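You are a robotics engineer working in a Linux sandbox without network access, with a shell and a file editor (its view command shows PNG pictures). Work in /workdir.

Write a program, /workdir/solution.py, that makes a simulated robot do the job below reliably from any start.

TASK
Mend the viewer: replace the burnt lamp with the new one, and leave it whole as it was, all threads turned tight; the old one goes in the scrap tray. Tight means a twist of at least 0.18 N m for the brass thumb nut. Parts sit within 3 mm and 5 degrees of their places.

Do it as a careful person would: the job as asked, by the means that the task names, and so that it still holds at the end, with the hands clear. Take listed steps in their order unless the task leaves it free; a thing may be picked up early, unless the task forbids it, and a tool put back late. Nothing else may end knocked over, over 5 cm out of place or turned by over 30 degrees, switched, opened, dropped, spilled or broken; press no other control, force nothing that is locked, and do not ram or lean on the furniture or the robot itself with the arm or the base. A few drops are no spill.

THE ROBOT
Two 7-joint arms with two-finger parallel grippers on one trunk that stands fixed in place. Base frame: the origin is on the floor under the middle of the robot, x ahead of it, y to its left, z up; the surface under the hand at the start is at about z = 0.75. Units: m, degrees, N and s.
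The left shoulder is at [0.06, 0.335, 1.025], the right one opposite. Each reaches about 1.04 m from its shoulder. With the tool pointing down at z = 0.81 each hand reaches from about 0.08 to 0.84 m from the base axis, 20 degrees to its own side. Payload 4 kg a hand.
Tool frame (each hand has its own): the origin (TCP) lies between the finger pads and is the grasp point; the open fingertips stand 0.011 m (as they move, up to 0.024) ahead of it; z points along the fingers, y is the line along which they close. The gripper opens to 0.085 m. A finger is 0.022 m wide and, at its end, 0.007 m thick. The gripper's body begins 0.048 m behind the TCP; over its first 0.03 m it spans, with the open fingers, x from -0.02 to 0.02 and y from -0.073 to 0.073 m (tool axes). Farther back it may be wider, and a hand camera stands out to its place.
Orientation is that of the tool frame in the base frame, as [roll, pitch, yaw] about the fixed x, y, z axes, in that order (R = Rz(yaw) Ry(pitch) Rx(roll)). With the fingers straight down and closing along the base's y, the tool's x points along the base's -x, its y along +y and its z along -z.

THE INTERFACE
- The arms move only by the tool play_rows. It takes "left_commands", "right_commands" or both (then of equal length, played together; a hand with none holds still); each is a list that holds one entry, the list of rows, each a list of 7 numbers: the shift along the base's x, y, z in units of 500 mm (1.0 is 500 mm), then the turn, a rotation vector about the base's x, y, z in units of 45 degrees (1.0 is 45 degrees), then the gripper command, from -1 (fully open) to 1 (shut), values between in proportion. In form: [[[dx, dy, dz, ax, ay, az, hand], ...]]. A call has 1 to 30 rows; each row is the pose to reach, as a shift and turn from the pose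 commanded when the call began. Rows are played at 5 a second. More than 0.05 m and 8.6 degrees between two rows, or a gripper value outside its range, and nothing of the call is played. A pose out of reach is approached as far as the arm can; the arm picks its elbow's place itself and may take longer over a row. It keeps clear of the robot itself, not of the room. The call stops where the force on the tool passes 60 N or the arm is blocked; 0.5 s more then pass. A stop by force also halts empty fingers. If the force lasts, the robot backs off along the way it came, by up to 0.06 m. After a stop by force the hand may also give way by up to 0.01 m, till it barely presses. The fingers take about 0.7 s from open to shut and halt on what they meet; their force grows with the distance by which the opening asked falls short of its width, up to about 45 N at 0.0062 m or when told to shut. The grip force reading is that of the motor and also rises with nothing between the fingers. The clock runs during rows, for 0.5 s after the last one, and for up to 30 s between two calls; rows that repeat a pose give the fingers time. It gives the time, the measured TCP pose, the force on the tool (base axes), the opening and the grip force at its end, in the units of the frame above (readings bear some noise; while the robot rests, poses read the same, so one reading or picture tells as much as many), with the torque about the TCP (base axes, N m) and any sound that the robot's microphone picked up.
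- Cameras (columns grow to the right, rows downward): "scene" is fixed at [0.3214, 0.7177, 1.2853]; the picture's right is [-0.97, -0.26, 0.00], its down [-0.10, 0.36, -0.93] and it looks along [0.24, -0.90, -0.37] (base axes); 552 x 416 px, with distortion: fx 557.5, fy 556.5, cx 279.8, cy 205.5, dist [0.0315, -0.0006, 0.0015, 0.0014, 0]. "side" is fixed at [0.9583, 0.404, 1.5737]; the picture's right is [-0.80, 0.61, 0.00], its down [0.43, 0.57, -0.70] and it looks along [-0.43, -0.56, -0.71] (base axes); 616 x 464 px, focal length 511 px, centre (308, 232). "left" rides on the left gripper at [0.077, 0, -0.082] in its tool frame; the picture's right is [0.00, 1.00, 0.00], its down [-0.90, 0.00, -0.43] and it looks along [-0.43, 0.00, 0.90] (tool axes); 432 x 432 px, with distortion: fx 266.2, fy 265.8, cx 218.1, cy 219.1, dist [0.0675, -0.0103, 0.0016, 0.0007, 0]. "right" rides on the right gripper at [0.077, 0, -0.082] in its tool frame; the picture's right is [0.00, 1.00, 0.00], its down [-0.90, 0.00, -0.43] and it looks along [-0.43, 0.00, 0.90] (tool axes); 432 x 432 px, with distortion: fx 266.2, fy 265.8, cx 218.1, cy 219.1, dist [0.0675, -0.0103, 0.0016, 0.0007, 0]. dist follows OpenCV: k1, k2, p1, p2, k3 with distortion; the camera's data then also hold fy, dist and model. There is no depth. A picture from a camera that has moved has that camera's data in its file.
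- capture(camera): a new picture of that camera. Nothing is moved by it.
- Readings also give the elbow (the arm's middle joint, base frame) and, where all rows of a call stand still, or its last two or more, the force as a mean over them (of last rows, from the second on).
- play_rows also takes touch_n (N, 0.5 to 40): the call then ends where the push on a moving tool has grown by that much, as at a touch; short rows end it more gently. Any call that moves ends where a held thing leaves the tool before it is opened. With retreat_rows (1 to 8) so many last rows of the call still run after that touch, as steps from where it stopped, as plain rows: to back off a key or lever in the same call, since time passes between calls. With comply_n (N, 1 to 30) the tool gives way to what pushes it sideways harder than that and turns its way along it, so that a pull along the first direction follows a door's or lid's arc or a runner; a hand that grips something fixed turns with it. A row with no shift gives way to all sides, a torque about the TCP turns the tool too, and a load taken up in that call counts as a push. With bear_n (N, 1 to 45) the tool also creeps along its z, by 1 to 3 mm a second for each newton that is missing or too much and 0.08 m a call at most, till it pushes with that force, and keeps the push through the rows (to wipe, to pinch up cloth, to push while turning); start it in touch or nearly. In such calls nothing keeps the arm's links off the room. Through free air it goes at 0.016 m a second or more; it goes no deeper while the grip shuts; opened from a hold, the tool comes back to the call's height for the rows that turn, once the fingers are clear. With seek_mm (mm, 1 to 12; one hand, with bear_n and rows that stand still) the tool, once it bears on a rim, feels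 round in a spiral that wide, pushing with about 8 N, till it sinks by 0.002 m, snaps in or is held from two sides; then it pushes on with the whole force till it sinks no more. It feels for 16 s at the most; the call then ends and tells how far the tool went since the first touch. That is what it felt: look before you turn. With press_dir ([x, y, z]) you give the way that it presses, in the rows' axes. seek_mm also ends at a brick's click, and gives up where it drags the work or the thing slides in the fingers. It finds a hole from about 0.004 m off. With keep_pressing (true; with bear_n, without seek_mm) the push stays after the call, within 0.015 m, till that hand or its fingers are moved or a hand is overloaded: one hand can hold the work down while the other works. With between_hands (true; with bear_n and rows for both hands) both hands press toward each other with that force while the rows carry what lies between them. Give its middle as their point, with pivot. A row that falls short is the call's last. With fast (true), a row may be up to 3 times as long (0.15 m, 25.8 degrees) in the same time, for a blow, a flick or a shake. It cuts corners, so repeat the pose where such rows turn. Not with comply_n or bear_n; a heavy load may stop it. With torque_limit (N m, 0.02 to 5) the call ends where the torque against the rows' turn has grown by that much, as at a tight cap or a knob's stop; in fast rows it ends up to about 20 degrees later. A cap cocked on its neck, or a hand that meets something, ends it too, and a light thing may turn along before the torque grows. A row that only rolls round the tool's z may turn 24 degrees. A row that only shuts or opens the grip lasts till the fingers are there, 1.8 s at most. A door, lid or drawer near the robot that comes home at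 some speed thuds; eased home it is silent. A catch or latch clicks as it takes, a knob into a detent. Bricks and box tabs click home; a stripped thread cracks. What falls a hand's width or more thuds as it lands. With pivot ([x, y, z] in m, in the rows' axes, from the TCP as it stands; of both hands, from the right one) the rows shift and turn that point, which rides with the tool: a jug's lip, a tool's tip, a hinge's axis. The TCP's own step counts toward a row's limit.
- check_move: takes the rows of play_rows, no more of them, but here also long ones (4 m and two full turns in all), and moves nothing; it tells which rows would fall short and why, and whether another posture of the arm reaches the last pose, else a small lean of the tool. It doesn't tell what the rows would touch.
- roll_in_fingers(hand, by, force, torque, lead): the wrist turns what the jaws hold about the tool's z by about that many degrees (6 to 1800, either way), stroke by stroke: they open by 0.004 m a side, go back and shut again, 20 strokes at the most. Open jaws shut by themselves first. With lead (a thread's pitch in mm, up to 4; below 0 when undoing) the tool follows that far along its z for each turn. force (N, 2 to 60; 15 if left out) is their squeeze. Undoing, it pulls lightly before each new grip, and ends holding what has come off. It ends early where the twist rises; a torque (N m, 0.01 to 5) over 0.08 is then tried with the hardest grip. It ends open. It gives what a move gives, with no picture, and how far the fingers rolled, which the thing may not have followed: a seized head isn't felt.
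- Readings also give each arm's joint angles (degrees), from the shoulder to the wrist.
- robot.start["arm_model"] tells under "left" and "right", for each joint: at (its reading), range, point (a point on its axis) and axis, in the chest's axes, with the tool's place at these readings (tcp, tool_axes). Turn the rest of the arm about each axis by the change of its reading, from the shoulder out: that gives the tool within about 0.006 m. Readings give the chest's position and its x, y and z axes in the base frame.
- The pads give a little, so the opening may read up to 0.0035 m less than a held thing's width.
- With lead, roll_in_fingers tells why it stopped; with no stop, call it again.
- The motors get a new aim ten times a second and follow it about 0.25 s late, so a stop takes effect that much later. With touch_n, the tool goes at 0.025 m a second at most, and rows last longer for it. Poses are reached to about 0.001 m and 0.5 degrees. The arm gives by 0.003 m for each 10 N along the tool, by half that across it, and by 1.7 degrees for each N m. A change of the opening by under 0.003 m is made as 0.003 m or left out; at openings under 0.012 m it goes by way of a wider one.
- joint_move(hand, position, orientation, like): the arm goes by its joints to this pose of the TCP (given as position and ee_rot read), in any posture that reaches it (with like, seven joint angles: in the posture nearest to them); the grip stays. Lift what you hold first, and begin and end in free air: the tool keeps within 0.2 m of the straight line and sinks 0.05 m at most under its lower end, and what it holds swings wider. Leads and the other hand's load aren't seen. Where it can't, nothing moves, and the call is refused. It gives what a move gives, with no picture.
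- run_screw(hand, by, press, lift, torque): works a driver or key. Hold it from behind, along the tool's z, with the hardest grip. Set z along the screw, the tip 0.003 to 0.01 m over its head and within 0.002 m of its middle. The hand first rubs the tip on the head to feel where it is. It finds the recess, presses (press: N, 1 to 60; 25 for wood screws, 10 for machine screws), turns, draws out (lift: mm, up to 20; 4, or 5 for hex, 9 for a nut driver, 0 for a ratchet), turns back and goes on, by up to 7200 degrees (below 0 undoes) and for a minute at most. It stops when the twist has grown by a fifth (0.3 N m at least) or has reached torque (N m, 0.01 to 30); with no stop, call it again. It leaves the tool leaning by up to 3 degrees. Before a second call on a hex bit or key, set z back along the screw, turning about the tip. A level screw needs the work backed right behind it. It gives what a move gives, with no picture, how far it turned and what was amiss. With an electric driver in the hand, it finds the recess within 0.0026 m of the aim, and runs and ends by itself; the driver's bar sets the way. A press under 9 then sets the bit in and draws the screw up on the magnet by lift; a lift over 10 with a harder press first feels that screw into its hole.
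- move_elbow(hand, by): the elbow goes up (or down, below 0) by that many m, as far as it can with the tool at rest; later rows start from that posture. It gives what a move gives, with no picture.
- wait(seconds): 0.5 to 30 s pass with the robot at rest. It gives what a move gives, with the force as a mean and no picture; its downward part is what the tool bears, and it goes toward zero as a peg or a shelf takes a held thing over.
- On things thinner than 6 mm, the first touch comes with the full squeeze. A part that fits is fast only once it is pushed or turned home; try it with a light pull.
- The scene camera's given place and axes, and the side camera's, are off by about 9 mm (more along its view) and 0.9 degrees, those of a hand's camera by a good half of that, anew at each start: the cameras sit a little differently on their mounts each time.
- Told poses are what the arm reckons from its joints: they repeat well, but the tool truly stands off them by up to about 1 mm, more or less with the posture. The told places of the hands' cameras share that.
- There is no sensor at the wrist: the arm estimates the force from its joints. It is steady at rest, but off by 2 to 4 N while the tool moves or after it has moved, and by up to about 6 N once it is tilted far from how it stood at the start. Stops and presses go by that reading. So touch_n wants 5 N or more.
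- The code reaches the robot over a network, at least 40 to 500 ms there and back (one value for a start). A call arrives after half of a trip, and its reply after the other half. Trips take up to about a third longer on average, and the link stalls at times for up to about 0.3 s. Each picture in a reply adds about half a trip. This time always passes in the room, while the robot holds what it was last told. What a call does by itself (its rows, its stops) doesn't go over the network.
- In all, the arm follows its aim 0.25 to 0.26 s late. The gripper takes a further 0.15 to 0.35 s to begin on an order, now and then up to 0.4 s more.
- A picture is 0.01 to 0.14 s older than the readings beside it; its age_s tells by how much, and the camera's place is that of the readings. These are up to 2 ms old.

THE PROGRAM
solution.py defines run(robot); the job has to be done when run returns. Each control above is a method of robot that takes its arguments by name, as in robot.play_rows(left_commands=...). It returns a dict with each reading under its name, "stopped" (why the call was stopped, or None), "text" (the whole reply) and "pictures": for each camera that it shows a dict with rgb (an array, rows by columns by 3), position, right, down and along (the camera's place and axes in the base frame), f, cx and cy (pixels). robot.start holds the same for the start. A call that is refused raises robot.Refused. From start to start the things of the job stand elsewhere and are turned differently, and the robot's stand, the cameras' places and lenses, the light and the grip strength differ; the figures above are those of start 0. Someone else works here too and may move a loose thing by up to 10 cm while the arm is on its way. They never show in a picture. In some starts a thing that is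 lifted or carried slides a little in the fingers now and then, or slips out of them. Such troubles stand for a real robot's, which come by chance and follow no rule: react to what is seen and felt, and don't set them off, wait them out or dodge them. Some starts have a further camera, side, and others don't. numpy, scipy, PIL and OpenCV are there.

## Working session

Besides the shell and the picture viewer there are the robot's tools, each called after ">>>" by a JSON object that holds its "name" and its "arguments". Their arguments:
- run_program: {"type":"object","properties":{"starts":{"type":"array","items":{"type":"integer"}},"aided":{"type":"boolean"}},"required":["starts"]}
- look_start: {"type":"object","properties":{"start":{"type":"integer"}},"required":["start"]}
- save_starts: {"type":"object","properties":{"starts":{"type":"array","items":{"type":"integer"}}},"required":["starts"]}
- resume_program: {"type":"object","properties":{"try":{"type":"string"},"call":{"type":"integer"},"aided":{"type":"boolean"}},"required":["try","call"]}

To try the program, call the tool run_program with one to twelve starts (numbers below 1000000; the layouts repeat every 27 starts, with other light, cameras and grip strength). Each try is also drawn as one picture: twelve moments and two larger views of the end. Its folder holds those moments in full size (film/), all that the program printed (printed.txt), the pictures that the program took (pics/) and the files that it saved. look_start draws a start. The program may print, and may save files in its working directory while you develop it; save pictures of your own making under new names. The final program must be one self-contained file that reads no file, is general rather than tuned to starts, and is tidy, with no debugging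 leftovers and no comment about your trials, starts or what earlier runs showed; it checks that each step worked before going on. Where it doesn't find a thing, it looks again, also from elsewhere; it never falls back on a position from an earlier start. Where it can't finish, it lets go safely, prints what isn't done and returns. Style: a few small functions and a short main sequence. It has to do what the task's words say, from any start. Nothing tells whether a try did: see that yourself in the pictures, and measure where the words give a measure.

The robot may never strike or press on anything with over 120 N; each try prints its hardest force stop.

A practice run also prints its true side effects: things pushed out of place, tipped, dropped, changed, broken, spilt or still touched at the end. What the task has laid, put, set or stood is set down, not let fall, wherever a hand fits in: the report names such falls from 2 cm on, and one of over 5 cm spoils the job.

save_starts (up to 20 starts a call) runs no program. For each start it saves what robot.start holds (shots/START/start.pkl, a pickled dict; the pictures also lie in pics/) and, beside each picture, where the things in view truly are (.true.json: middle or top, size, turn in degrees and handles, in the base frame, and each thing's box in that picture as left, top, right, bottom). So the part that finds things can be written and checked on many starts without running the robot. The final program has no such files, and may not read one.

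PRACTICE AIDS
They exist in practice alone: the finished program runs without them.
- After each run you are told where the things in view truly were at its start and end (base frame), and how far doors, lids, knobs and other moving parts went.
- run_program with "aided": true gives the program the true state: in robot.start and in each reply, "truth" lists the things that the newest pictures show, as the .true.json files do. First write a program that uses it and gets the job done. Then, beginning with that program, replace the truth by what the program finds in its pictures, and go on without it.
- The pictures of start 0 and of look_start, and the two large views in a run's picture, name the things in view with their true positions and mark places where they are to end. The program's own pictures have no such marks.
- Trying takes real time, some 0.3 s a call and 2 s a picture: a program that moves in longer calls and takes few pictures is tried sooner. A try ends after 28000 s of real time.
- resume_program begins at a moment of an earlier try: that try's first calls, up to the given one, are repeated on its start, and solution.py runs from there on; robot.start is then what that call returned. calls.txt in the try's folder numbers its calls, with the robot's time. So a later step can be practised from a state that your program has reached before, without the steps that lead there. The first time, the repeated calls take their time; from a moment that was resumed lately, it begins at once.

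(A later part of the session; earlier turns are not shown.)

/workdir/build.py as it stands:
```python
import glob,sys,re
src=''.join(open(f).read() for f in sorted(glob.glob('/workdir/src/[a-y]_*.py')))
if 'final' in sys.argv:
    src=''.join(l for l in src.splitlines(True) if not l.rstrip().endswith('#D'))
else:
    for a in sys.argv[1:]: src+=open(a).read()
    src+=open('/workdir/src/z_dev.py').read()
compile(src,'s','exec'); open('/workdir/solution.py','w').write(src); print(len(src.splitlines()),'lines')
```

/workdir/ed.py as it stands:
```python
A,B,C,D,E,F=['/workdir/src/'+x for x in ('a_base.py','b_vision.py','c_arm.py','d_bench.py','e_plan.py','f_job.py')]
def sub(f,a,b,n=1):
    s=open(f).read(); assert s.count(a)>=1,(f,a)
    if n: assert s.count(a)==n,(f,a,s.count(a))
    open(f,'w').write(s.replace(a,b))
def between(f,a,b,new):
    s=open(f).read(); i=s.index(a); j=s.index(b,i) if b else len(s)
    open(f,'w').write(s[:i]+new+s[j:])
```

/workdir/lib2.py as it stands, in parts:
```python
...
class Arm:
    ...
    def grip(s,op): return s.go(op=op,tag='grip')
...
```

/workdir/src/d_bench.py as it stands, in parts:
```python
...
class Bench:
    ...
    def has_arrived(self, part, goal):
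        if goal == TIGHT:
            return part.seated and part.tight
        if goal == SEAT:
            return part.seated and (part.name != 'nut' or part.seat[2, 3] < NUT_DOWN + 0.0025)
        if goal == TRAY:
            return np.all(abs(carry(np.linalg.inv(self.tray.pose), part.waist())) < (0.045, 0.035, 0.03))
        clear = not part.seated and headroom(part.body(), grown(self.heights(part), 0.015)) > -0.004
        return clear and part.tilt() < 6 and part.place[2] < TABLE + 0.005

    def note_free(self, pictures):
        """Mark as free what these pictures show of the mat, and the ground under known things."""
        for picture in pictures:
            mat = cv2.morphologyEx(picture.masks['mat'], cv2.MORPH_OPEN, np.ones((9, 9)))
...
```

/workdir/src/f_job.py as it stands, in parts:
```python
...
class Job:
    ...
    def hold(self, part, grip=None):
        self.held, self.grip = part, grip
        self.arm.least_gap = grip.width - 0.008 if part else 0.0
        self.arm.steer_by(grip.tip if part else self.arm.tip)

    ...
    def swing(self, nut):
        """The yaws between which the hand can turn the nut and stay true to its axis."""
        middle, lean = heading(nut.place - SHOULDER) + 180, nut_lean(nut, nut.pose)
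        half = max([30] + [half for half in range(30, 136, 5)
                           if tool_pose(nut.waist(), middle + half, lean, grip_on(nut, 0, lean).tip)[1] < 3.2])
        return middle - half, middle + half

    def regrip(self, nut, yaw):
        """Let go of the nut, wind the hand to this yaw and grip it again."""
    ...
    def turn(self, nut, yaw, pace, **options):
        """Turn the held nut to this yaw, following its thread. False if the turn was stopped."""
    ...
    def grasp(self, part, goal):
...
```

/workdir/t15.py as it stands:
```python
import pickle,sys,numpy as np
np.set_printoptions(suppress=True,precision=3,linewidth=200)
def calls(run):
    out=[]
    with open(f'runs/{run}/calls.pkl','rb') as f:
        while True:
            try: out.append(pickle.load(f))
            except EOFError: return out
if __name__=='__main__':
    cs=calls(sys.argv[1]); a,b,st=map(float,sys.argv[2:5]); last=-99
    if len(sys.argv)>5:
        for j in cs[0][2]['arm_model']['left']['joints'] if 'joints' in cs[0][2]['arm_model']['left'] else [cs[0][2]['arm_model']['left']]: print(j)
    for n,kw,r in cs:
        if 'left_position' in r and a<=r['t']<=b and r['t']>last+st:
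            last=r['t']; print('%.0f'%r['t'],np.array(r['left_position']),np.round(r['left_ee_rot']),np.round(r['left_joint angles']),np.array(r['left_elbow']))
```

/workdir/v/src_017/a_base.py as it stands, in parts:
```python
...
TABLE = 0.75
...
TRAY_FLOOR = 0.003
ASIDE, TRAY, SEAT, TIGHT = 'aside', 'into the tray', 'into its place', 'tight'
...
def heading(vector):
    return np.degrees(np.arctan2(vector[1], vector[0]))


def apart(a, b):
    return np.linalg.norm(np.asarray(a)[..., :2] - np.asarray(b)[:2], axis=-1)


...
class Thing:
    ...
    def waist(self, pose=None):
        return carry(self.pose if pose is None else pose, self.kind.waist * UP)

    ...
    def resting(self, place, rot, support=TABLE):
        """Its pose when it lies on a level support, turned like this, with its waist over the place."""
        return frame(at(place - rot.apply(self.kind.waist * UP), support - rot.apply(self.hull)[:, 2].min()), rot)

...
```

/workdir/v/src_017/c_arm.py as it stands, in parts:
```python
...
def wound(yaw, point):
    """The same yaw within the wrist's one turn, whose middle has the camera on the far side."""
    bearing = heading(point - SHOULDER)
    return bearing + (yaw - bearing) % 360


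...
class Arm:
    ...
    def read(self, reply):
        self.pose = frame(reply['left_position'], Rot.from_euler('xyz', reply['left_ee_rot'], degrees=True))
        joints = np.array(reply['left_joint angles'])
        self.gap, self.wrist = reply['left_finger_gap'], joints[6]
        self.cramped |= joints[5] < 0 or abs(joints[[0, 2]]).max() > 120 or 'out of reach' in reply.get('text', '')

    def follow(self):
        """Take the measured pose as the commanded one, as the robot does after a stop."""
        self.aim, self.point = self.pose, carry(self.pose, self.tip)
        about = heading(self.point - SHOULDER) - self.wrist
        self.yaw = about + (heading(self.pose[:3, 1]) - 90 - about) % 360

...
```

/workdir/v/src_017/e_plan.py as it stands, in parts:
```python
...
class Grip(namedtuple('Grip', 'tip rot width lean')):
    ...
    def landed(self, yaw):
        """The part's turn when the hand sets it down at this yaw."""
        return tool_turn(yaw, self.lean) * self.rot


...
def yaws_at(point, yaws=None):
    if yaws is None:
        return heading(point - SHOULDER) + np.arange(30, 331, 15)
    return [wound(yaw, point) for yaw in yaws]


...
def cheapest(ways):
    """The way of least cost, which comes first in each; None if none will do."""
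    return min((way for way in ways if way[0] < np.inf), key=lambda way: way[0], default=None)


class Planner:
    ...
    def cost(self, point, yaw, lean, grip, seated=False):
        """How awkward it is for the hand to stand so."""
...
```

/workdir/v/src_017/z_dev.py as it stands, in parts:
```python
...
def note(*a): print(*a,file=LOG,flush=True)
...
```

View /workdir/runs/018_start74/film.png

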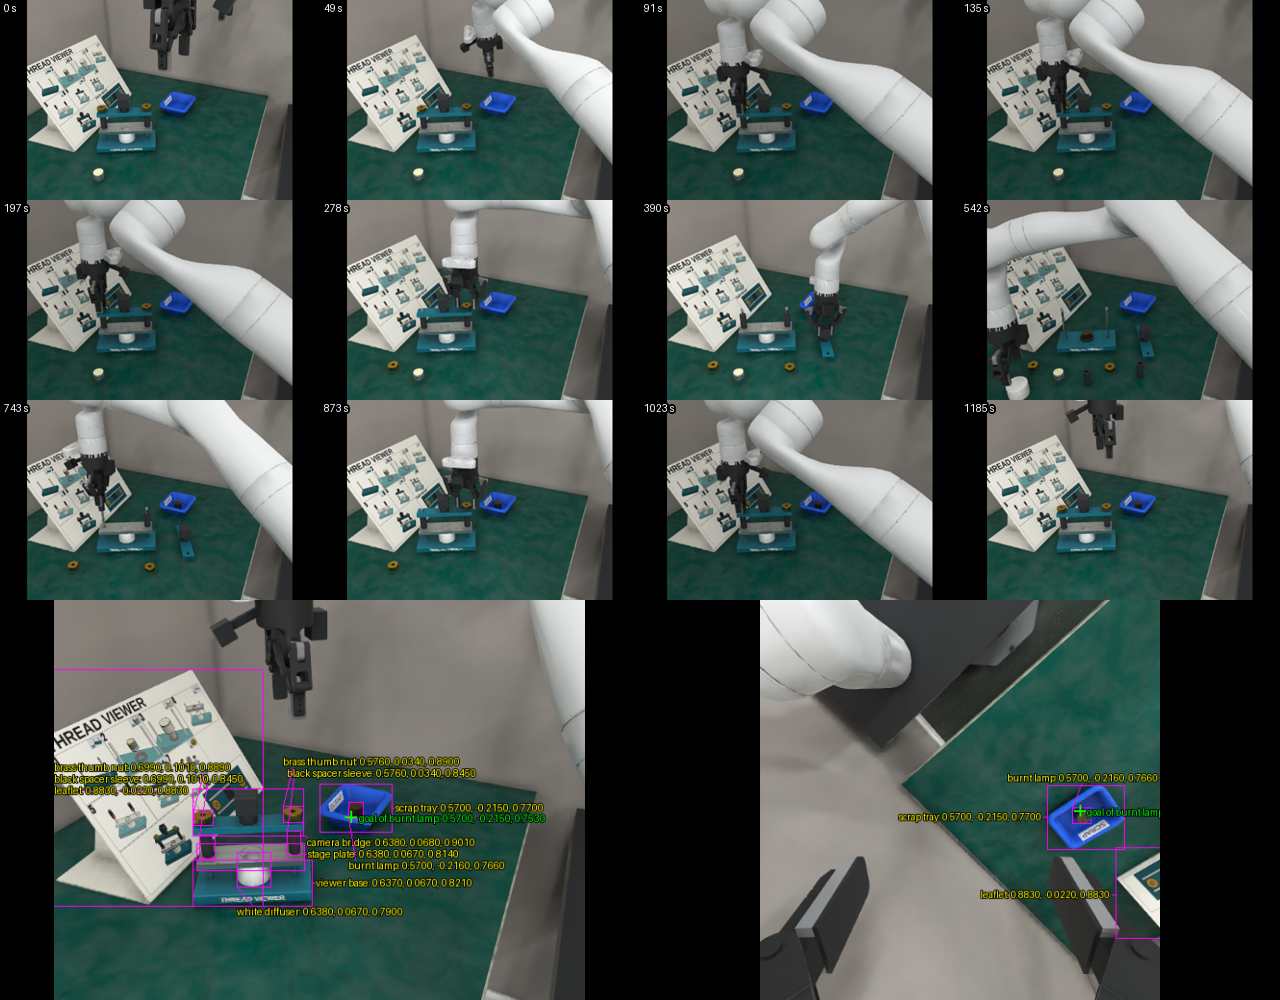

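```bash
cd /workdir && cat t17.py exp9.py | head -90; grep -n "tighten\|== nut tight" runs/018_start81/log.txt | head; grep -A45 '== nut tight' runs/018_start81/log.txt | grep '^  m\|^tw\|^ti' | cut -c1-250 | sed 's/  */ /g' | tail -32; tail -5 runs/018_start81/calls.txt
```

```text
from t15 import *
for run in sys.argv[1:]:
    cs=calls(run); T=cs[-1][2]['t']; on=False
    first=[i for i,(n,kw,r) in enumerate(cs) if 'torque_limit' in kw][0]
    for n,kw,r in cs[first-1:]:
        if 'left_position' not in r: continue
        nuts=[(round(t['centre'][2],4),round(t['yaw'])) for t in r.get('truth') or [] if 'nut' in t['name']]
        print(n[:4],'L' if 'torque_limit' in kw else ' ',len(kw.get('left_commands',[[]])[0]),round(r['left_ee_rot'][2]),'%.4f'%r['left_finger_gap'],r['left_ft_torque'][2],list(r.get('pictures') or []),nuts,(r['stopped'] or '')[:50])
import numpy as np, pickle, re
from scipy.spatial.transform import Rotation as Rot
np.set_printoptions(suppress=True,precision=4,linewidth=200)
LOG=open('log.txt','w')
def log(*a): print(*a,file=LOG,flush=True)
UP=np.array([0,0,1.0])
def tool(yaw,lean=0.0): return Rot.from_euler('yz',[180+lean,yaw],degrees=True)
def at(xy,z): return np.array([xy[0],xy[1],z],float)
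def extra(rep): return ' | '.join(l for l in rep['text'].split('\n') if not l.startswith(('t:','left_','right_','chest','left joints','right joints')))
class Hand:
    def __init__(s,robot,side):
        s.robot,s.side=robot,side; s.sign=1 if side=='left' else -1
        s.shoulder=np.array([0.06,0.335*s.sign,1.025])
        s.read(robot.start); s.aim,s.aim_rot=s.pos,s.rot
        s.opening=0.085 if robot.start[side+'_finger_force']<3 and s.gap>0.08 else (s.gap if robot.start[side+'_finger_force']<3 else 0)
        m=s.rot.as_matrix(); s.yaw=s.wound(np.degrees(np.arctan2(-m[0,1],m[1,1])),s.pos); s.lean=np.degrees(np.arctan2(m[2,0],-m[2,2]))*1.0
        log('init',s.yaw,s.lean,(tool(s.yaw,s.lean)*s.rot.inv()).magnitude())
    def bearing(s,p): return np.degrees(np.arctan2(p[1]-s.shoulder[1],p[0]-s.shoulder[0]))
    def wound(s,yaw,p):
        a=s.bearing(p); return a+s.sign*((s.sign*(yaw-a))%360)
    def stretch(s,p,yaw,lean): return np.linalg.norm(p-0.3095*tool(yaw,lean).apply([0,0,1])-s.shoulder)
    def read(s,rep):
        s.rep=rep; s.pos=np.array(rep[s.side+'_position'],float); s.rot=Rot.from_euler('xyz',rep[s.side+'_ee_rot'],degrees=True)
        s.gap=rep[s.side+'_finger_gap']; s.force=np.array(rep[s.side+'_force']); s.torque=np.array(rep[s.side+'_ft_torque'])
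    def play(s,path,tag='',**kw):
        for k in range(0,len(path),30):
            rows,last=[],np.zeros(3)
            for p,yaw,lean,op in path[k:k+30]:
                v=(tool(yaw,lean)*s.aim_rot.inv()).as_rotvec(degrees=True); n=np.linalg.norm(v)
                if n>1e-6:
                    w=v*(1-360/n)
                    if np.linalg.norm(w-last)<np.linalg.norm(v-last): v=w
                last=v
                rows.append([*map(float,(p-s.aim)/0.5),*map(float,v/45),float(np.clip(1-op/0.0425,-1,1))])
            t0=s.rep['t']
            rep=s.robot.play_rows(**{s.side+'_commands':[rows]},**kw); s.read(rep)
            s.aim,s.aim_rot,s.yaw,s.lean,s.opening=p,tool(yaw,lean),yaw,lean,op
            log('%s %-8s t %.1f (%.1f) aim %s y%.0f l%.0f err %s rerr %s F %s T %s gap %.4f %.0f J %s'%(s.side[0],tag,rep['t'],rep['t']-t0,p,yaw,lean,np.round((s.pos-p)*1e3,1),np.round((s.rot*s.aim_rot.inv()).as_rotvec(degrees=True),1),s.force,s.torque,s.gap,rep[s.side+'_finger_force'],[int(j) for j in rep[s.side+'_joint angles']]),rep['stopped'] or '',extra(rep))
            if rep['stopped'] or 'out of reach' in rep['text'] or 'bear_n' in kw:
                s.resync(); 
                if 'bear_n' not in kw: return False
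        return True
    def resync(s):
        s.aim,s.aim_rot=s.pos,s.rot
        m=s.rot.as_matrix(); s.yaw=s.wound(np.degrees(np.arctan2(-m[0,1],m[1,1])),s.pos)
    def line(s,p=None,yaw=None,lean=None,op=None,step=0.04,turn=8.0):
        p=s.aim if p is None else p; yaw=s.yaw if yaw is None else yaw; lean=s.lean if lean is None else lean; op=s.opening if op is None else op
        n=int(max(1,np.ceil(np.linalg.norm(p-s.aim)/step),np.ceil(np.hypot(yaw-s.yaw,lean-s.lean)/turn)))
        return [(s.aim+(p-s.aim)*k/n,s.yaw+(yaw-s.yaw)*k/n,s.lean+(lean-s.lean)*k/n,op) for k in range(1,n+1)]
    def go(s,p=None,yaw=None,lean=None,op=None,step=0.04,turn=8.0,tag='',**kw): return s.play(s.line(p,yaw,lean,op,step,turn),tag,**kw)
    def grip(s,op): return s.go(op=op,tag='grip')
    def settle(s):
        p,R=s.aim,s.aim_rot; s.aim,s.aim_rot=s.pos,s.rot; s.play([(p,s.yaw,s.lean,s.opening)],'settle')
    def cap(s,c=None,names=None):
        rep=s.robot.capture(camera=c or s.side)
        if 'truth' in rep: log('   truth',' '.join('%s%s y%d t%d;'%(t['name'].split()[-1],t['centre'],t['yaw'],t['tilt']) for t in rep['truth'] if 'centre' in t and (names is None and t['name'].split()[-1] not in ('cup','tray','leaflet','roller') or names and t['name'].split()[-1] in names)))
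        return rep
def thing(rep,name): return [t for t in rep['truth'] if t['name'].endswith(name)]
PAD=0.012
def tcp(g,yaw,lean): return g-PAD*tool(yaw,lean).apply([0,0,1])
def arc(H,n,z0,z1,y0,y1,lean,op,turn=None):
    turn=turn or (23 if lean==0 else 8.4)
    m=int(np.ceil(abs(y1-y0)/turn))
    return [(tcp(at(n,z0+(z1-z0)*k/m),y0+(y1-y0)*k/m,lean),y0+(y1-y0)*k/m,lean,op) for k in range(1,m+1)]
def plan(H,n):
    a=H.bearing(n); best=None
    for lean in (0,10,15,20,25,30):
        w=0
        while w<158 and max(H.stretch(tcp(at(n,0.912),a+180+q,lean),a+180+q,lean) for q in (w,-w))<0.722: w+=2
        if best is None or w>best[1]+8: best=(lean,w)
    lean,w=best; mid=a+180*H.sign
    return lean,mid-w,mid+w
def still(H,tag):
    rep=H.robot.wait(seconds=1.5); H.read(rep)
    log('%s yaw %.1f rerr %.2f err %s F %s T %s'%(tag,H.yaw,(H.rot*H.aim_rot.inv()).as_rotvec(degrees=True)[2],np.round((H.pos-H.aim)*1e3,1),H.force,H.torque),extra(rep))
def run(robot):
    try: main(robot)
    except Exception as e:
        import traceback; log(traceback.format_exc())
def main(robot):
    v=thing(robot.start,'base')[0]; key=round(v['centre'][0]*1000)
    mode={488:'curve',560:'curve',487:'curve',552:'roll',478:'roll'}.get(key,'lean')
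618:== nut tight
632:tighten 1 204
637:tighten 2 8
642:tighten 3 15
655:== nut tight
668:tighten 1 11
673:tighten 2 16
678:tighten 3 3
 m t897.1 [0.4466 0.0508 0.9478] y219 l0.0 e0.0 err [-0.2 -0.1 -0. ] r[-0. -0.1 0. ] F[-0.1 0.5 0.4] gap 0.0433 
 m t898.7 [0.4466 0.0508 0.952 ] y219 l0.0 e0.0 err [ 0.4 -0.1 0.3] r[-0. -0.1 0. ] F[0.4 0.1 0.1] gap 0.0853 
 m t901.4 [ 0.5174 -0.07 0.952 ] y153 l0.0 e0.0 err [ 0. -0.1 -1.3] r[ 0.2 0.2 -0.3] F[-0.8 0.6 -0.8] gap 0.0853 
 m t903.5 [ 0.5174 -0.07 0.952 ] y153 l0.0 e0.0 err [-0.2 -0.1 -0.5] r[-0. 0.1 -0.2] F[-1.1 0.7 -1.2] gap 0.0448 
 m t906.5 [ 0.5174 -0.07 0.892 ] y153 l0.0 e0.0 err [0.1 0.2 0.1] r[-0. 0.1 -0.2] F[0.5 0.3 0.6] gap 0.0448 {'touch_n': 10} 
 m t908.4 [ 0.5174 -0.07 0.892 ] y153 l0.0 e0.0 err [0. 0. 0.3] r[-0. 0.1 -0.2] F[0.6 0.3 1.1] gap 0.0288 
 m t909.6 [ 0.5174 -0.07 0.892 ] y153 l0.0 e0.0 err [ 0. -0.1 0.4] r[-0. 0.1 -0.3] F[ 1.3 -0.1 1.1] gap 0.0440 
 m t912.8 [ 0.5174 -0.07 0.892 ] y273 l0.0 e0.0 err [-0.1 0.2 0.1] r[ 0.1 -0.1 -0.1] F[ 1.4 -0.2 3.4] gap 0.0440 
 m t914.5 [ 0.5174 -0.07 0.892 ] y273 l0.0 e0.0 err [0.2 0.2 0.3] r[ 0.1 -0.1 -0.2] F[ 2.6 -0.3 4.1] gap 0.0288 
 m t915.7 [ 0.5174 -0.07 0.892 ] y93 l0.0 e0.0 err [0.2 0.2 0.2] r[ -0.2 -0.1 169.4] F[0.6 0.3 2.5] gap 0.0288 {'torque_limit': 0.24} stopped in row 3 (left hand): the torque grew by the amount asked; the commanded pose is now the measured one
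tighten 1 11
 m t917.0 [ 0.5176 -0.0698 0.8922] y263 l0.0 e0.0 err [-0. -0.1 0.1] r[ 0.1 -0.1 0.1] F[1.1 0. 1.6] gap 0.0440 
 m t918.4 [ 0.5174 -0.07 0.892 ] y273 l0.0 e0.0 err [-0.3 0.1 -0.3] r[ 0. -0.2 0.1] F[ 0.8 -0.2 -0.1] gap 0.0440 
 m t920.1 [ 0.5174 -0.07 0.892 ] y273 l0.0 e0.0 err [ 0.1 0.1 -0.1] r[ 0. -0.3 0.1] F[ 1.1 -0.2 -0.6] gap 0.0295 
 m t921.8 [ 0.5174 -0.07 0.892 ] y93 l0.0 e0.0 err [ 0.3 0.2 -0.3] r[ -0.3 -0.1 164. ] F[ 0.8 -0.1 2.8] gap 0.0295 {'torque_limit': 0.24} stopped in row 4 (left hand): the torque grew by the amount asked; the commanded pose is now the measured
tighten 2 16
 m t923.1 [ 0.5178 -0.0698 0.8917] y257 l0.0 e0.0 err [-0.2 -0. -0. ] r[ 0.1 -0.2 0.5] F[ 0.8 -0.2 2.8] gap 0.0444 
 m t924.5 [ 0.5174 -0.07 0.892 ] y273 l0.0 e0.0 err [ 0. -0.1 -0.4] r[ 0. -0.1 0.6] F[ 1.8 -0.3 1.4] gap 0.0444 
 m t926.4 [ 0.5174 -0.07 0.892 ] y273 l0.0 e0.0 err [ 0.2 -0.3 -0. ] r[ 0. -0.1 0.6] F[ 3. -0.4 1.7] gap 0.0295 
 m t927.4 [ 0.5174 -0.07 0.892 ] y93 l0.0 e0.0 err [ 0.2 -0.6 -0.6] r[ -0.3 -0. 177.2] F[ 1.6 -0.3 0.3] gap 0.0293 {'torque_limit': 0.24} stopped in row 2 (left hand): the torque grew by the amount asked; the commanded pose is now the measured
tighten 3 3
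 m t928.7 [ 0.5177 -0.0706 0.8914] y271 l0.0 e0.0 err [-0.1 -0. 0.1] r[ 0. -0.2 0.1] F[ 1.1 -0.6 0.2] gap 0.0440 
 m t930.1 [ 0.5174 -0.07 0.892 ] y273 l0.0 e0.0 err [ 0. 0.4 -0.1] r[-0.1 0.1 0.2] F[ 0.4 -1.5 0. ] gap 0.0440 
 m t932.0 [ 0.5174 -0.07 0.892 ] y273 l0.0 e0.0 err [ 0.2 0.6 -0. ] r[-0.1 0.1 0.2] F[ 0.7 -1.8 0.3] gap 0.0293 
twist before [0.38, -0.06, 0.03]
 m t936.1 [ 0.5174 -0.07 0.892 ] y213 l0.0 e0.0 err [ 0.9 0.2 -0. ] r[ 0.1 -0. 0.8] F[ 3.6 -2.3 2. ] gap 0.0293 
twist after [0.17, -0.01, 0.13]
 m t938.9 [ 0.5174 -0.07 0.892 ] y213 l0.0 e0.0 err [-0.1 -0.2 -0.1] r[ 0.2 -0.1 0.4] F[ 1.1 -1.2 0.7] gap 0.0433 
 m t940.1 [ 0.5174 -0.07 0.9478] y213 l0.0 e0.0 err [0.2 0.1 0.6] r[ 0.1 -0.2 0.4] F[-0.1 0. 0.2] gap 0.0433 
 m t941.7 [ 0.5174 -0.07 0.952 ] y213 l0.0 e0.0 err [0.3 0.4 0.6] r[ 0.1 -0.2 0.5] F[0.2 0.7 0.4] gap 0.0853 
 m t942.6 [ 0.5174 -0.07 0.952 ] y213 l0.0 e0.0 err [0.2 0.2 0.2] r[ 0.2 -0.1 0.4] F[0.2 0.6 0.4] gap 0.0853 
 m t944.0 [ 0.5174 -0.07 1.06 ] y213 l0.0 e0.0 err [-0.7 0.4 0.7] r[ 0.2 -0.2 0.5] F[0.6 0.9 0.8] gap 0.0853 
515 940.1 s play_rows
516 941.7 s play_rows
517 941.7 s capture
518 942.6 s play_rows
519 944.0 s play_rows
```

```bash
cd /workdir && sed -n 90,150p exp9.py; grep -l 'rerr .* err' runs/*/log.txt | head -30
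```

```text
    for k in range(8): H.go(yaw=H.yaw+(1 if k<3 else 3),tag='x'); still(H,'undo')
    H.go(yaw=mid+150,turn=23); H.cap(names=['nut'])
    if mode=='curve':
        for k in range(28):
            H.go(yaw=H.yaw-10,tag='x'); still(H,'do')
            if k>7 and k%2: H.cap(names=['nut','base'])
        for k in range(12): H.go(yaw=H.yaw+(1 if k<4 else 5),tag='x'); still(H,'undo')
        H.cap(names=['nut','base'])
    else:
        H.grip(0.04); H.go(yaw=mid,turn=23)
        for tq in (0.2,0.3,0.5,0.8,1.2):
            rep=robot.roll_in_fingers(hand='left',by=200,force=30,torque=tq,lead=1.25); H.read(rep); H.resync()
            log('roll',tq,rep['t'],rep['stopped'],extra(rep),[k for k in rep if not k.startswith(('left','right'))]); H.cap(names=['nut','base'])
    H.grip(0.04); H.go(H.aim+UP*0.03)
def leaned(robot):
    v=thing(robot.start,'base')[0]; key=round(v['centre'][0]*1000)
    V={525:(0,0.0015,0),488:(0.001,0.0015,0),552:(0.0015,0.0015,0),583:(0.002,0.0015,0),560:(0,0.0005,0),487:(0,0.003,0),478:(0.001,0.0015,1),587:(0.003,0.0015,0),
       664:(0,0.0015,0),672:(0,0.0015,0),728:(0.001,0.0015,0),635:(0,0.0015,1)}[key]
    off,press,regrip=V
    side='left' if v['centre'][1]>-0.02 else 'right'
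    H=Hand(robot,side); R=Hand(robot,'right' if side=='left' else 'left')
    R.go(np.array([0.24,0.30*R.sign,1.2]),R.sign*40)
    n=sorted([np.array(t['centre']) for t in thing(robot.start,'nut')],key=lambda p:-np.linalg.norm(p-H.shoulder))[0]
    lean,lo,hi=plan(H,n); log('plan',V,lean,lo,hi)
    z=0.882+0.003+0.0105*np.cos(np.radians(lean))+0.011*abs(np.sin(np.radians(lean))); z00=z
    mid=(lo+hi)/2
    H.go(H.aim*[1,1,0]+[0,0,1.05],mid,lean,0.04)
    H.go(tcp(at(n,0.945),mid,lean)); H.cap(names=['nut']); H.go(tcp(at(n,z),mid,lean),step=0.02)
    H.play(arc(H,n,z,z,mid,lo,lean,0.04)); H.grip(0); H.cap(names=['nut'])
    for k in range(8): H.play(arc(H,n,z,z,lo+2*k,lo+2*k+2,lean,0),'break')
    H.cap(names=['nut'])
    turned=16; start=lo+16
    while True:
        z1=z+0.00125*(hi-start)/360
        H.play([(H.aim,H.yaw,lean,0)]+arc(H,n,z,z1,start,hi,lean,0),'turn'); turned+=hi-start; z=z1; start=lo
        if turned>1850:
            z0=H.pos[2]; H.go(H.aim+UP*0.004,tag='pull %d'%turned); H.cap(names=['nut'])
            if H.pos[2]-z0>0.0028: break
            H.go(H.aim-UP*0.004)
        if turned>3000: return
        H.play([(H.aim,H.yaw,lean,0.04)]+arc(H,n,z,z,hi,lo,lean,0.04),'back')
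    H.go(H.aim+UP*0.006); H.cap(names=['nut'])
    zc=z00+0.007
    m=n+[off,0,0]
    H.go(tcp(at(m,zc+0.005),hi,lean))
    for dz in (0.003,0.002,0.001,0,-press): H.go(tcp(at(m,zc+dz),hi,lean),tag='down')
    H.cap(names=['nut']); z=zc-press
    if regrip: H.grip(0.04); H.cap(names=['nut']); H.grip(0); H.cap(names=['nut'])
    turned=0
    while turned<3200:
        z1=max(z00,z-0.00125*(hi-lo)/360)
        ok=H.play([(H.aim,H.yaw,lean,0)]+arc(H,n if turned else m,z,z1,hi,lo,lean,0),'tight',torque_limit=0.25); z=z1
        if turned==0:
            H.cap(names=['nut']); H.go(H.aim+UP*0.004,tag='pull'); H.go(H.aim-UP*0.004)
        turned+=hi-H.yaw; log('turned',turned)
        if not ok: break
        H.play([(H.aim,H.yaw,lean,0.04)]+arc(H,n,z,z,lo,hi,lean,0.04),'back')
    H.cap(names=['nut'])
    H.grip(0.04); H.play(arc(H,n,z,z,H.yaw,min(hi,mid+50),lean,0.04),'back'); H.grip(0); H.cap(names=['nut'])
    for k in range(12):
        H.play(arc(H,n,z,z,H.yaw,H.yaw-5,lean,0),'step')
runs/009_start1/log.txt
runs/009_start12/log.txt
runs/009_start16/log.txt
runs/009_start17/log.txt
runs/009_start18/log.txt
runs/009_start4/log.txt
runs/009_start7/log.txt
runs/010_start13/log.txt
```

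```bash
cd /workdir && for s in 1 12 16 17 18 4 7; do echo "--- $s"; grep '^do \|^undo \|^roll\|^loose\|^before\|^held' runs/009_start$s/log.txt | sed 's/err \[.*\] F.*T//; s/  */ /g' | awk '{gsub(/[\]\[]/," "); if ($1=="roll") print substr($0,1,260); else printf "%s%s:%s(%s) ", substr($1,1,1),int($3),$8,$5}'; echo; done 2>&1 | cut -c1-1500
```

```text
--- 1
d203:0.13(-0.18) d198:0.05(-0.18) d193:0.11(-0.10) d188:0.(-0.08) d183:0.01(0.02) d178:0.12(-0.07) d173:0.16(-0.08) d168:0.2(-0.05) d163:0.1(-0.25) d158:0.17(-0.01) d153:0.19(-0.01) d148:0.12(-0.01) 
--- 12
u202:-0.1(-0.29) u203:-0.1(-0.29) u204:-0.12(-0.39) u207:-0.04(-0.19) u210:0.03(-0.19) u213:-0.14(-0.19) u216:-0.06(-0.19) u219:-0.1(-0.19) d281:0.03(0.21) d271:-0.1(0.31) d261:-0.04(0.21) d251:-0.09(0.31) d241:-0.06(0.11) d231:-0.01(-0.09) d221:-0.03(-0.19) d211:-0.01(0.11) d201:-0.1(0.11) d191:0.01(0.11) d181:-0.11(-0.09) d171:0.05(-0.09) d161:0.02(0.11) d151:0.09(0.21) d141:0.04(-0.09) d131:0.15(0.01) d121:0.22(0.31) d111:0.24(0.11) d101:0.14(0.31) d91:0.05(0.31) d81:-0.22(-0.09) d71:0.1(0.41) d61:0.06(0.01) d51:-0.1(-0.29) d41:0.13(0.11) d31:0.03(0.01) d21:-0.09(-0.19) d11:-0.02(0.31) u12:-0.31(-0.09) u13:-0.01(-0.09) u14:-0.18(-0.09) u15:-0.11(-0.09) u20:0.01(-0.29) u25:-0.12(-0.29) u30:-0.16(-0.49) u35:-0.06(-0.29) u40:-0.11(-0.29) u45:-0.13(-0.19) u50:-0.07(-0.29) u55:-0.15(-0.39) 
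--- 16
u206:0.15(-0.10) u207:0.18(-0.20) u208:0.14(-0.20) u211:0.11(-0.20) u214:0.13(-0.20) u217:0.11(-0.20) u220:0.09(-0.20) u223:0.15(-0.20) d285:0.04(0.10) d275:0.03(0.10) d265:0.09(0.10) d255:0.14(-0.20) d245:0.19(-0.00) d235:0.04(0.10) d225:0.15(-0.00) d215:0.14(-0.10) d205:0.15(0.20) d195:0.09(0.20) d185:0.07(-0.20) d175:0.11(-0.00) d165:0.22(0.10) d155:0.17(-0.00) d145:0.14(0.20) d135:0.2(-0.00) d125:0.18(0.30) d115:0.31(0.40) d105:0.15(0.10) d95:0.01(0.10) d85:0.17(-0.20) d75:0.23(0.30) d65:0.18(-0.10) d55:0.06(-0.00) d45:0.08(0.20) d35:0.16(0.10) d25:0.08(-0.30) d15:0.32(0.30) u16:0.3(-0.10) u17:0.18(-0.00) u18:0.19(0.10) u19:0.19(-0.20) u24:-0.01(-0.40) u29:-0.1(-0.30) u34:-0.01(-0.20) u39:0.02(-0.30) u44:-0.03(-0.20) u49:0.03(-0.30) u54:0.03(-0.40) u59:-0.06(-0.20) 
--- 17
u205:0.09(-0.00) u206:0.1(-0.10) u207:0.2(-0.10) u210:0.08(-0.10) u213:0.07(-0.00) u216:0.05(-0.20) u219:0.05(-0.20) u222:0.05(-0.20) roll 0.2 64.1 the twist at the wrist rose to the torque asked for fingers rolled: 125.0 | strokes: 3 | stopped: the twist at the wrist rose to the torque asked for  'stopped', 'text', 't', 'chest position', 'chest axes', 'fingers rolled', 'strokes', 'truth', '
roll 0.3 77.2 the twist at the wrist rose to the torque asked for fingers rolled: 1.0 | strokes: 2 | stopped: the twist at the wrist rose to the torque asked for  'stopped', 'text', 't', 'chest position', 'chest axes', 'fingers rolled', 'strokes', 'truth', 'pi
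roll 0.5 90.8 the twist at the wrist rose to the torque asked for fingers rolled: 17.0 | strokes: 2 | stopped: the twist at the wrist rose to the torque asked for  'stopped', 'text', 't', 'chest position', 'chest axes', 'fingers rolled', 'strokes', 'truth', 'p
roll 0.8 113.9 None fingers rolled: 200.0 | strokes: 2  'stopped', 'text', 't', 'chest position', 'chest axes', 'fingers rolled', 'strokes', 'truth', 'pictures' 
roll 1.2 142.2 it turns too hard, or the strokes slip, at about 0.93 N m fingers rolled: 40.0 | strokes: 3 | stopped: it turns too hard, or the strokes slip, at about 0.93 N m  'stopped', 'text', 't', 'chest position', 'chest axes', 'fingers rolled', 'strokes'

--- 18
u209:0.2(-0.18) u210:0.1(0.02) u211:0.17(0.02) u214:0.23(-0.28) u217:0.1(-0.18) u220:0.2(-0.08) u223:0.18(-0.18) u226:-0.06(-0.08) d288:0.18(0.02) d278:0.29(0.32) d268:0.15(0.22) d258:0.17(0.22) d248:0.17(0.22) d238:0.26(0.12) d228:0.18(0.22) d218:0.24(0.32) d208:0.23(0.12) d198:0.21(0.02) d188:0.24(0.22) d178:0.19(-0.08) d168:0.18(0.12) d158:0.2(0.32) d148:0.24(0.12) d138:0.28(0.12) d128:0.29(0.32) d118:0.26(0.32) d108:0.32(0.32) d98:0.35(0.22) d88:0.27(0.32) d78:0.17(-0.18) d68:0.07(0.22) d58:0.3(0.32) d48:0.27(0.22) d38:0.11(0.02) d28:0.4(0.32) d18:0.2(0.12) u19:0.07(0.02) u20:0.08(-0.08) u21:0.06(-0.18) u22:0.21(-0.28) u27:0.22(-0.08) u32:0.18(0.12) u37:0.17(0.02) u42:0.14(-0.38) u47:-0.1(-0.38) u52:0.01(-0.48) u57:0.17(-0.18) u62:0.09(-0.28) 
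--- 4
d-109:0.16(0.29) d-114:0.06(0.42) d-119:0.12(0.36) d-124:0.21(0.52) d-129:0.04(0.39) d-134:0.15(0.29) d-139:0.27(0.52) d-144:0.(0.36) d-149:0.13(0.32) d-154:0.18(0.46) d-159:0.06(0.26) d-164:0.32(0.22) 
--- 7
u207:0.12(-0.13) u208:0.08(-0.13) u209:0.06(-0.23) u212:0.13(-0.13) u215:-0.03(-0.03) u218:-0.03(-0.03) u221:0.02(-0.03) u224:-0.01(-0.23) roll 0.2 68.7 the twist at the wrist rose to the torque asked for fingers rolled: 108.0 | strokes: 3 | stopped: the twist at the wrist rose to the torque asked for  'stopped', 'text', 't', 'chest position', 'chest axes', 'fingers rolled', 'strokes', 'truth', '
roll 0.3 85.1 the twist at the wrist rose to the torque asked for fingers rolled: 27.0 | strokes: 2 | stopped: the twist at the wrist rose to the torque asked for  'stopped', 'text', 't', 'chest position', 'chest axes', 'fingers rolled', 'strokes', 'truth', 'p
roll 0.5 122.2 the twist at the wrist rose to the torque asked for fingers rolled: 147.0 | strokes: 5 | stopped: the twist at the wrist rose to the torque asked for  'stopped', 'text', 't', 'chest position', 'chest axes', 'fingers rolled', 'strokes', 'truth', 
roll 0.8 144.1 None fingers rolled: 200.0 | strokes: 3  'stopped', 'text', 't', 'chest position', 'chest axes', 'fingers rolled', 'strokes', 'truth', 'pictures' 
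roll 1.2 165.8 None fingers rolled: 200.0 | strokes: 3  'stopped', 'text', 't', 'chest position', 'chest axes', 'fingers rolled', 'strokes', 'truth', 'pictures' 
```

```bash
cd /workdir && cat > e2.py <<'EOF'
from ed import *
sub(E,'''        if goal == TRAY:
            ways = [(self.resting(grip, tray, yaw, TABLE + TRAY_FLOOR), yaw) for yaw in yaws_at(tray)]
        else:
            lengthwise = [heading(seat[:3, 0]) - heading(grip.landed(0).apply((1, 0, 0)))]
            ways = [(seat, yaw) for yaw in yaws_at(seat[:3, 3], None if part.round else lengthwise)]
        return cheapest((self.cost(part.waist(pose), yaw, grip.lean, grip, goal == SEAT), pose, yaw) for pose, yaw in ways)
''','''        if goal == TRAY:
            ways = [(0, self.resting(grip, tray, yaw, TABLE + TRAY_FLOOR), yaw) for yaw in yaws_at(tray)]
        else:
            as_before = wound(heading(seat[:3, 0]) - heading(grip.landed(0).apply((1, 0, 0))), seat[:3, 3])
            ways = [(0, seat, as_before)] + [(2 * (part.name != 'nut'), seat, yaw) for yaw in yaws_at(seat[:3, 3]) if part.round]
        return cheapest((extra + self.cost(part.waist(pose), yaw, grip.lean, grip, goal == SEAT), pose, yaw)
                        for extra, pose, yaw in ways)
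''')
EOF
python3 e2.py && cat > after.py <<'EOF'

# ---- development: how tight are the nuts?
def nut_truth(robot,nut):
    rep=robot.capture(camera='left'); ts=[t for t in rep.get('truth') or [] if 'nut' in t['name'] and 'centre' in t and apart(t['centre'],nut.place)<0.02]
    return ts[0]['yaw'] if ts else np.nan
_tighten=Job.tighten
def _t(self,nut):
    y0=nut_truth(self.robot,nut); _tighten(self,nut); note('TIGHTENED by',round((y0-nut_truth(self.robot,nut))%360),'lean',round(self.arm.lean))
Job.tighten=_t
_withdraw=Job.withdraw
def _w(self):
    _withdraw(self); robot=self.robot
    if not all(n.tight for n in self.bench.nuts): return
    for nut in self.bench.nuts:
        self.grasp(nut,TIGHT); lo,hi=self.swing(nut); ys=[nut_truth(robot,nut)]; out=[]
        self.regrip(nut,hi); self.turn(nut,hi-60,6); ys.append(nut_truth(robot,nut)); self.regrip(nut,(lo+hi)/2); self.hold(None)
        if self.arm.lean==0:
            for tq in (0.2,0.3,0.45):
                rep=robot.roll_in_fingers(hand='left',by=60,force=30,torque=tq,lead=1.25); self.arm.read(rep); self.arm.follow(); self.arm.opening=0.044
                out.append((rep.get('fingers rolled'),str(rep['stopped'])[:22])); ys.append(nut_truth(robot,nut))
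        note('AFTER lean',round(self.arm.lean),'advance',np.round((-np.diff(ys)+180)%360-180,1),out,'grip',robot.wait(seconds=0.5)['left_finger_force'])
        _withdraw(self)
Job.withdraw=_w
EOF
python3 build.py drop.py after.py
```

```text
1501 lines
```

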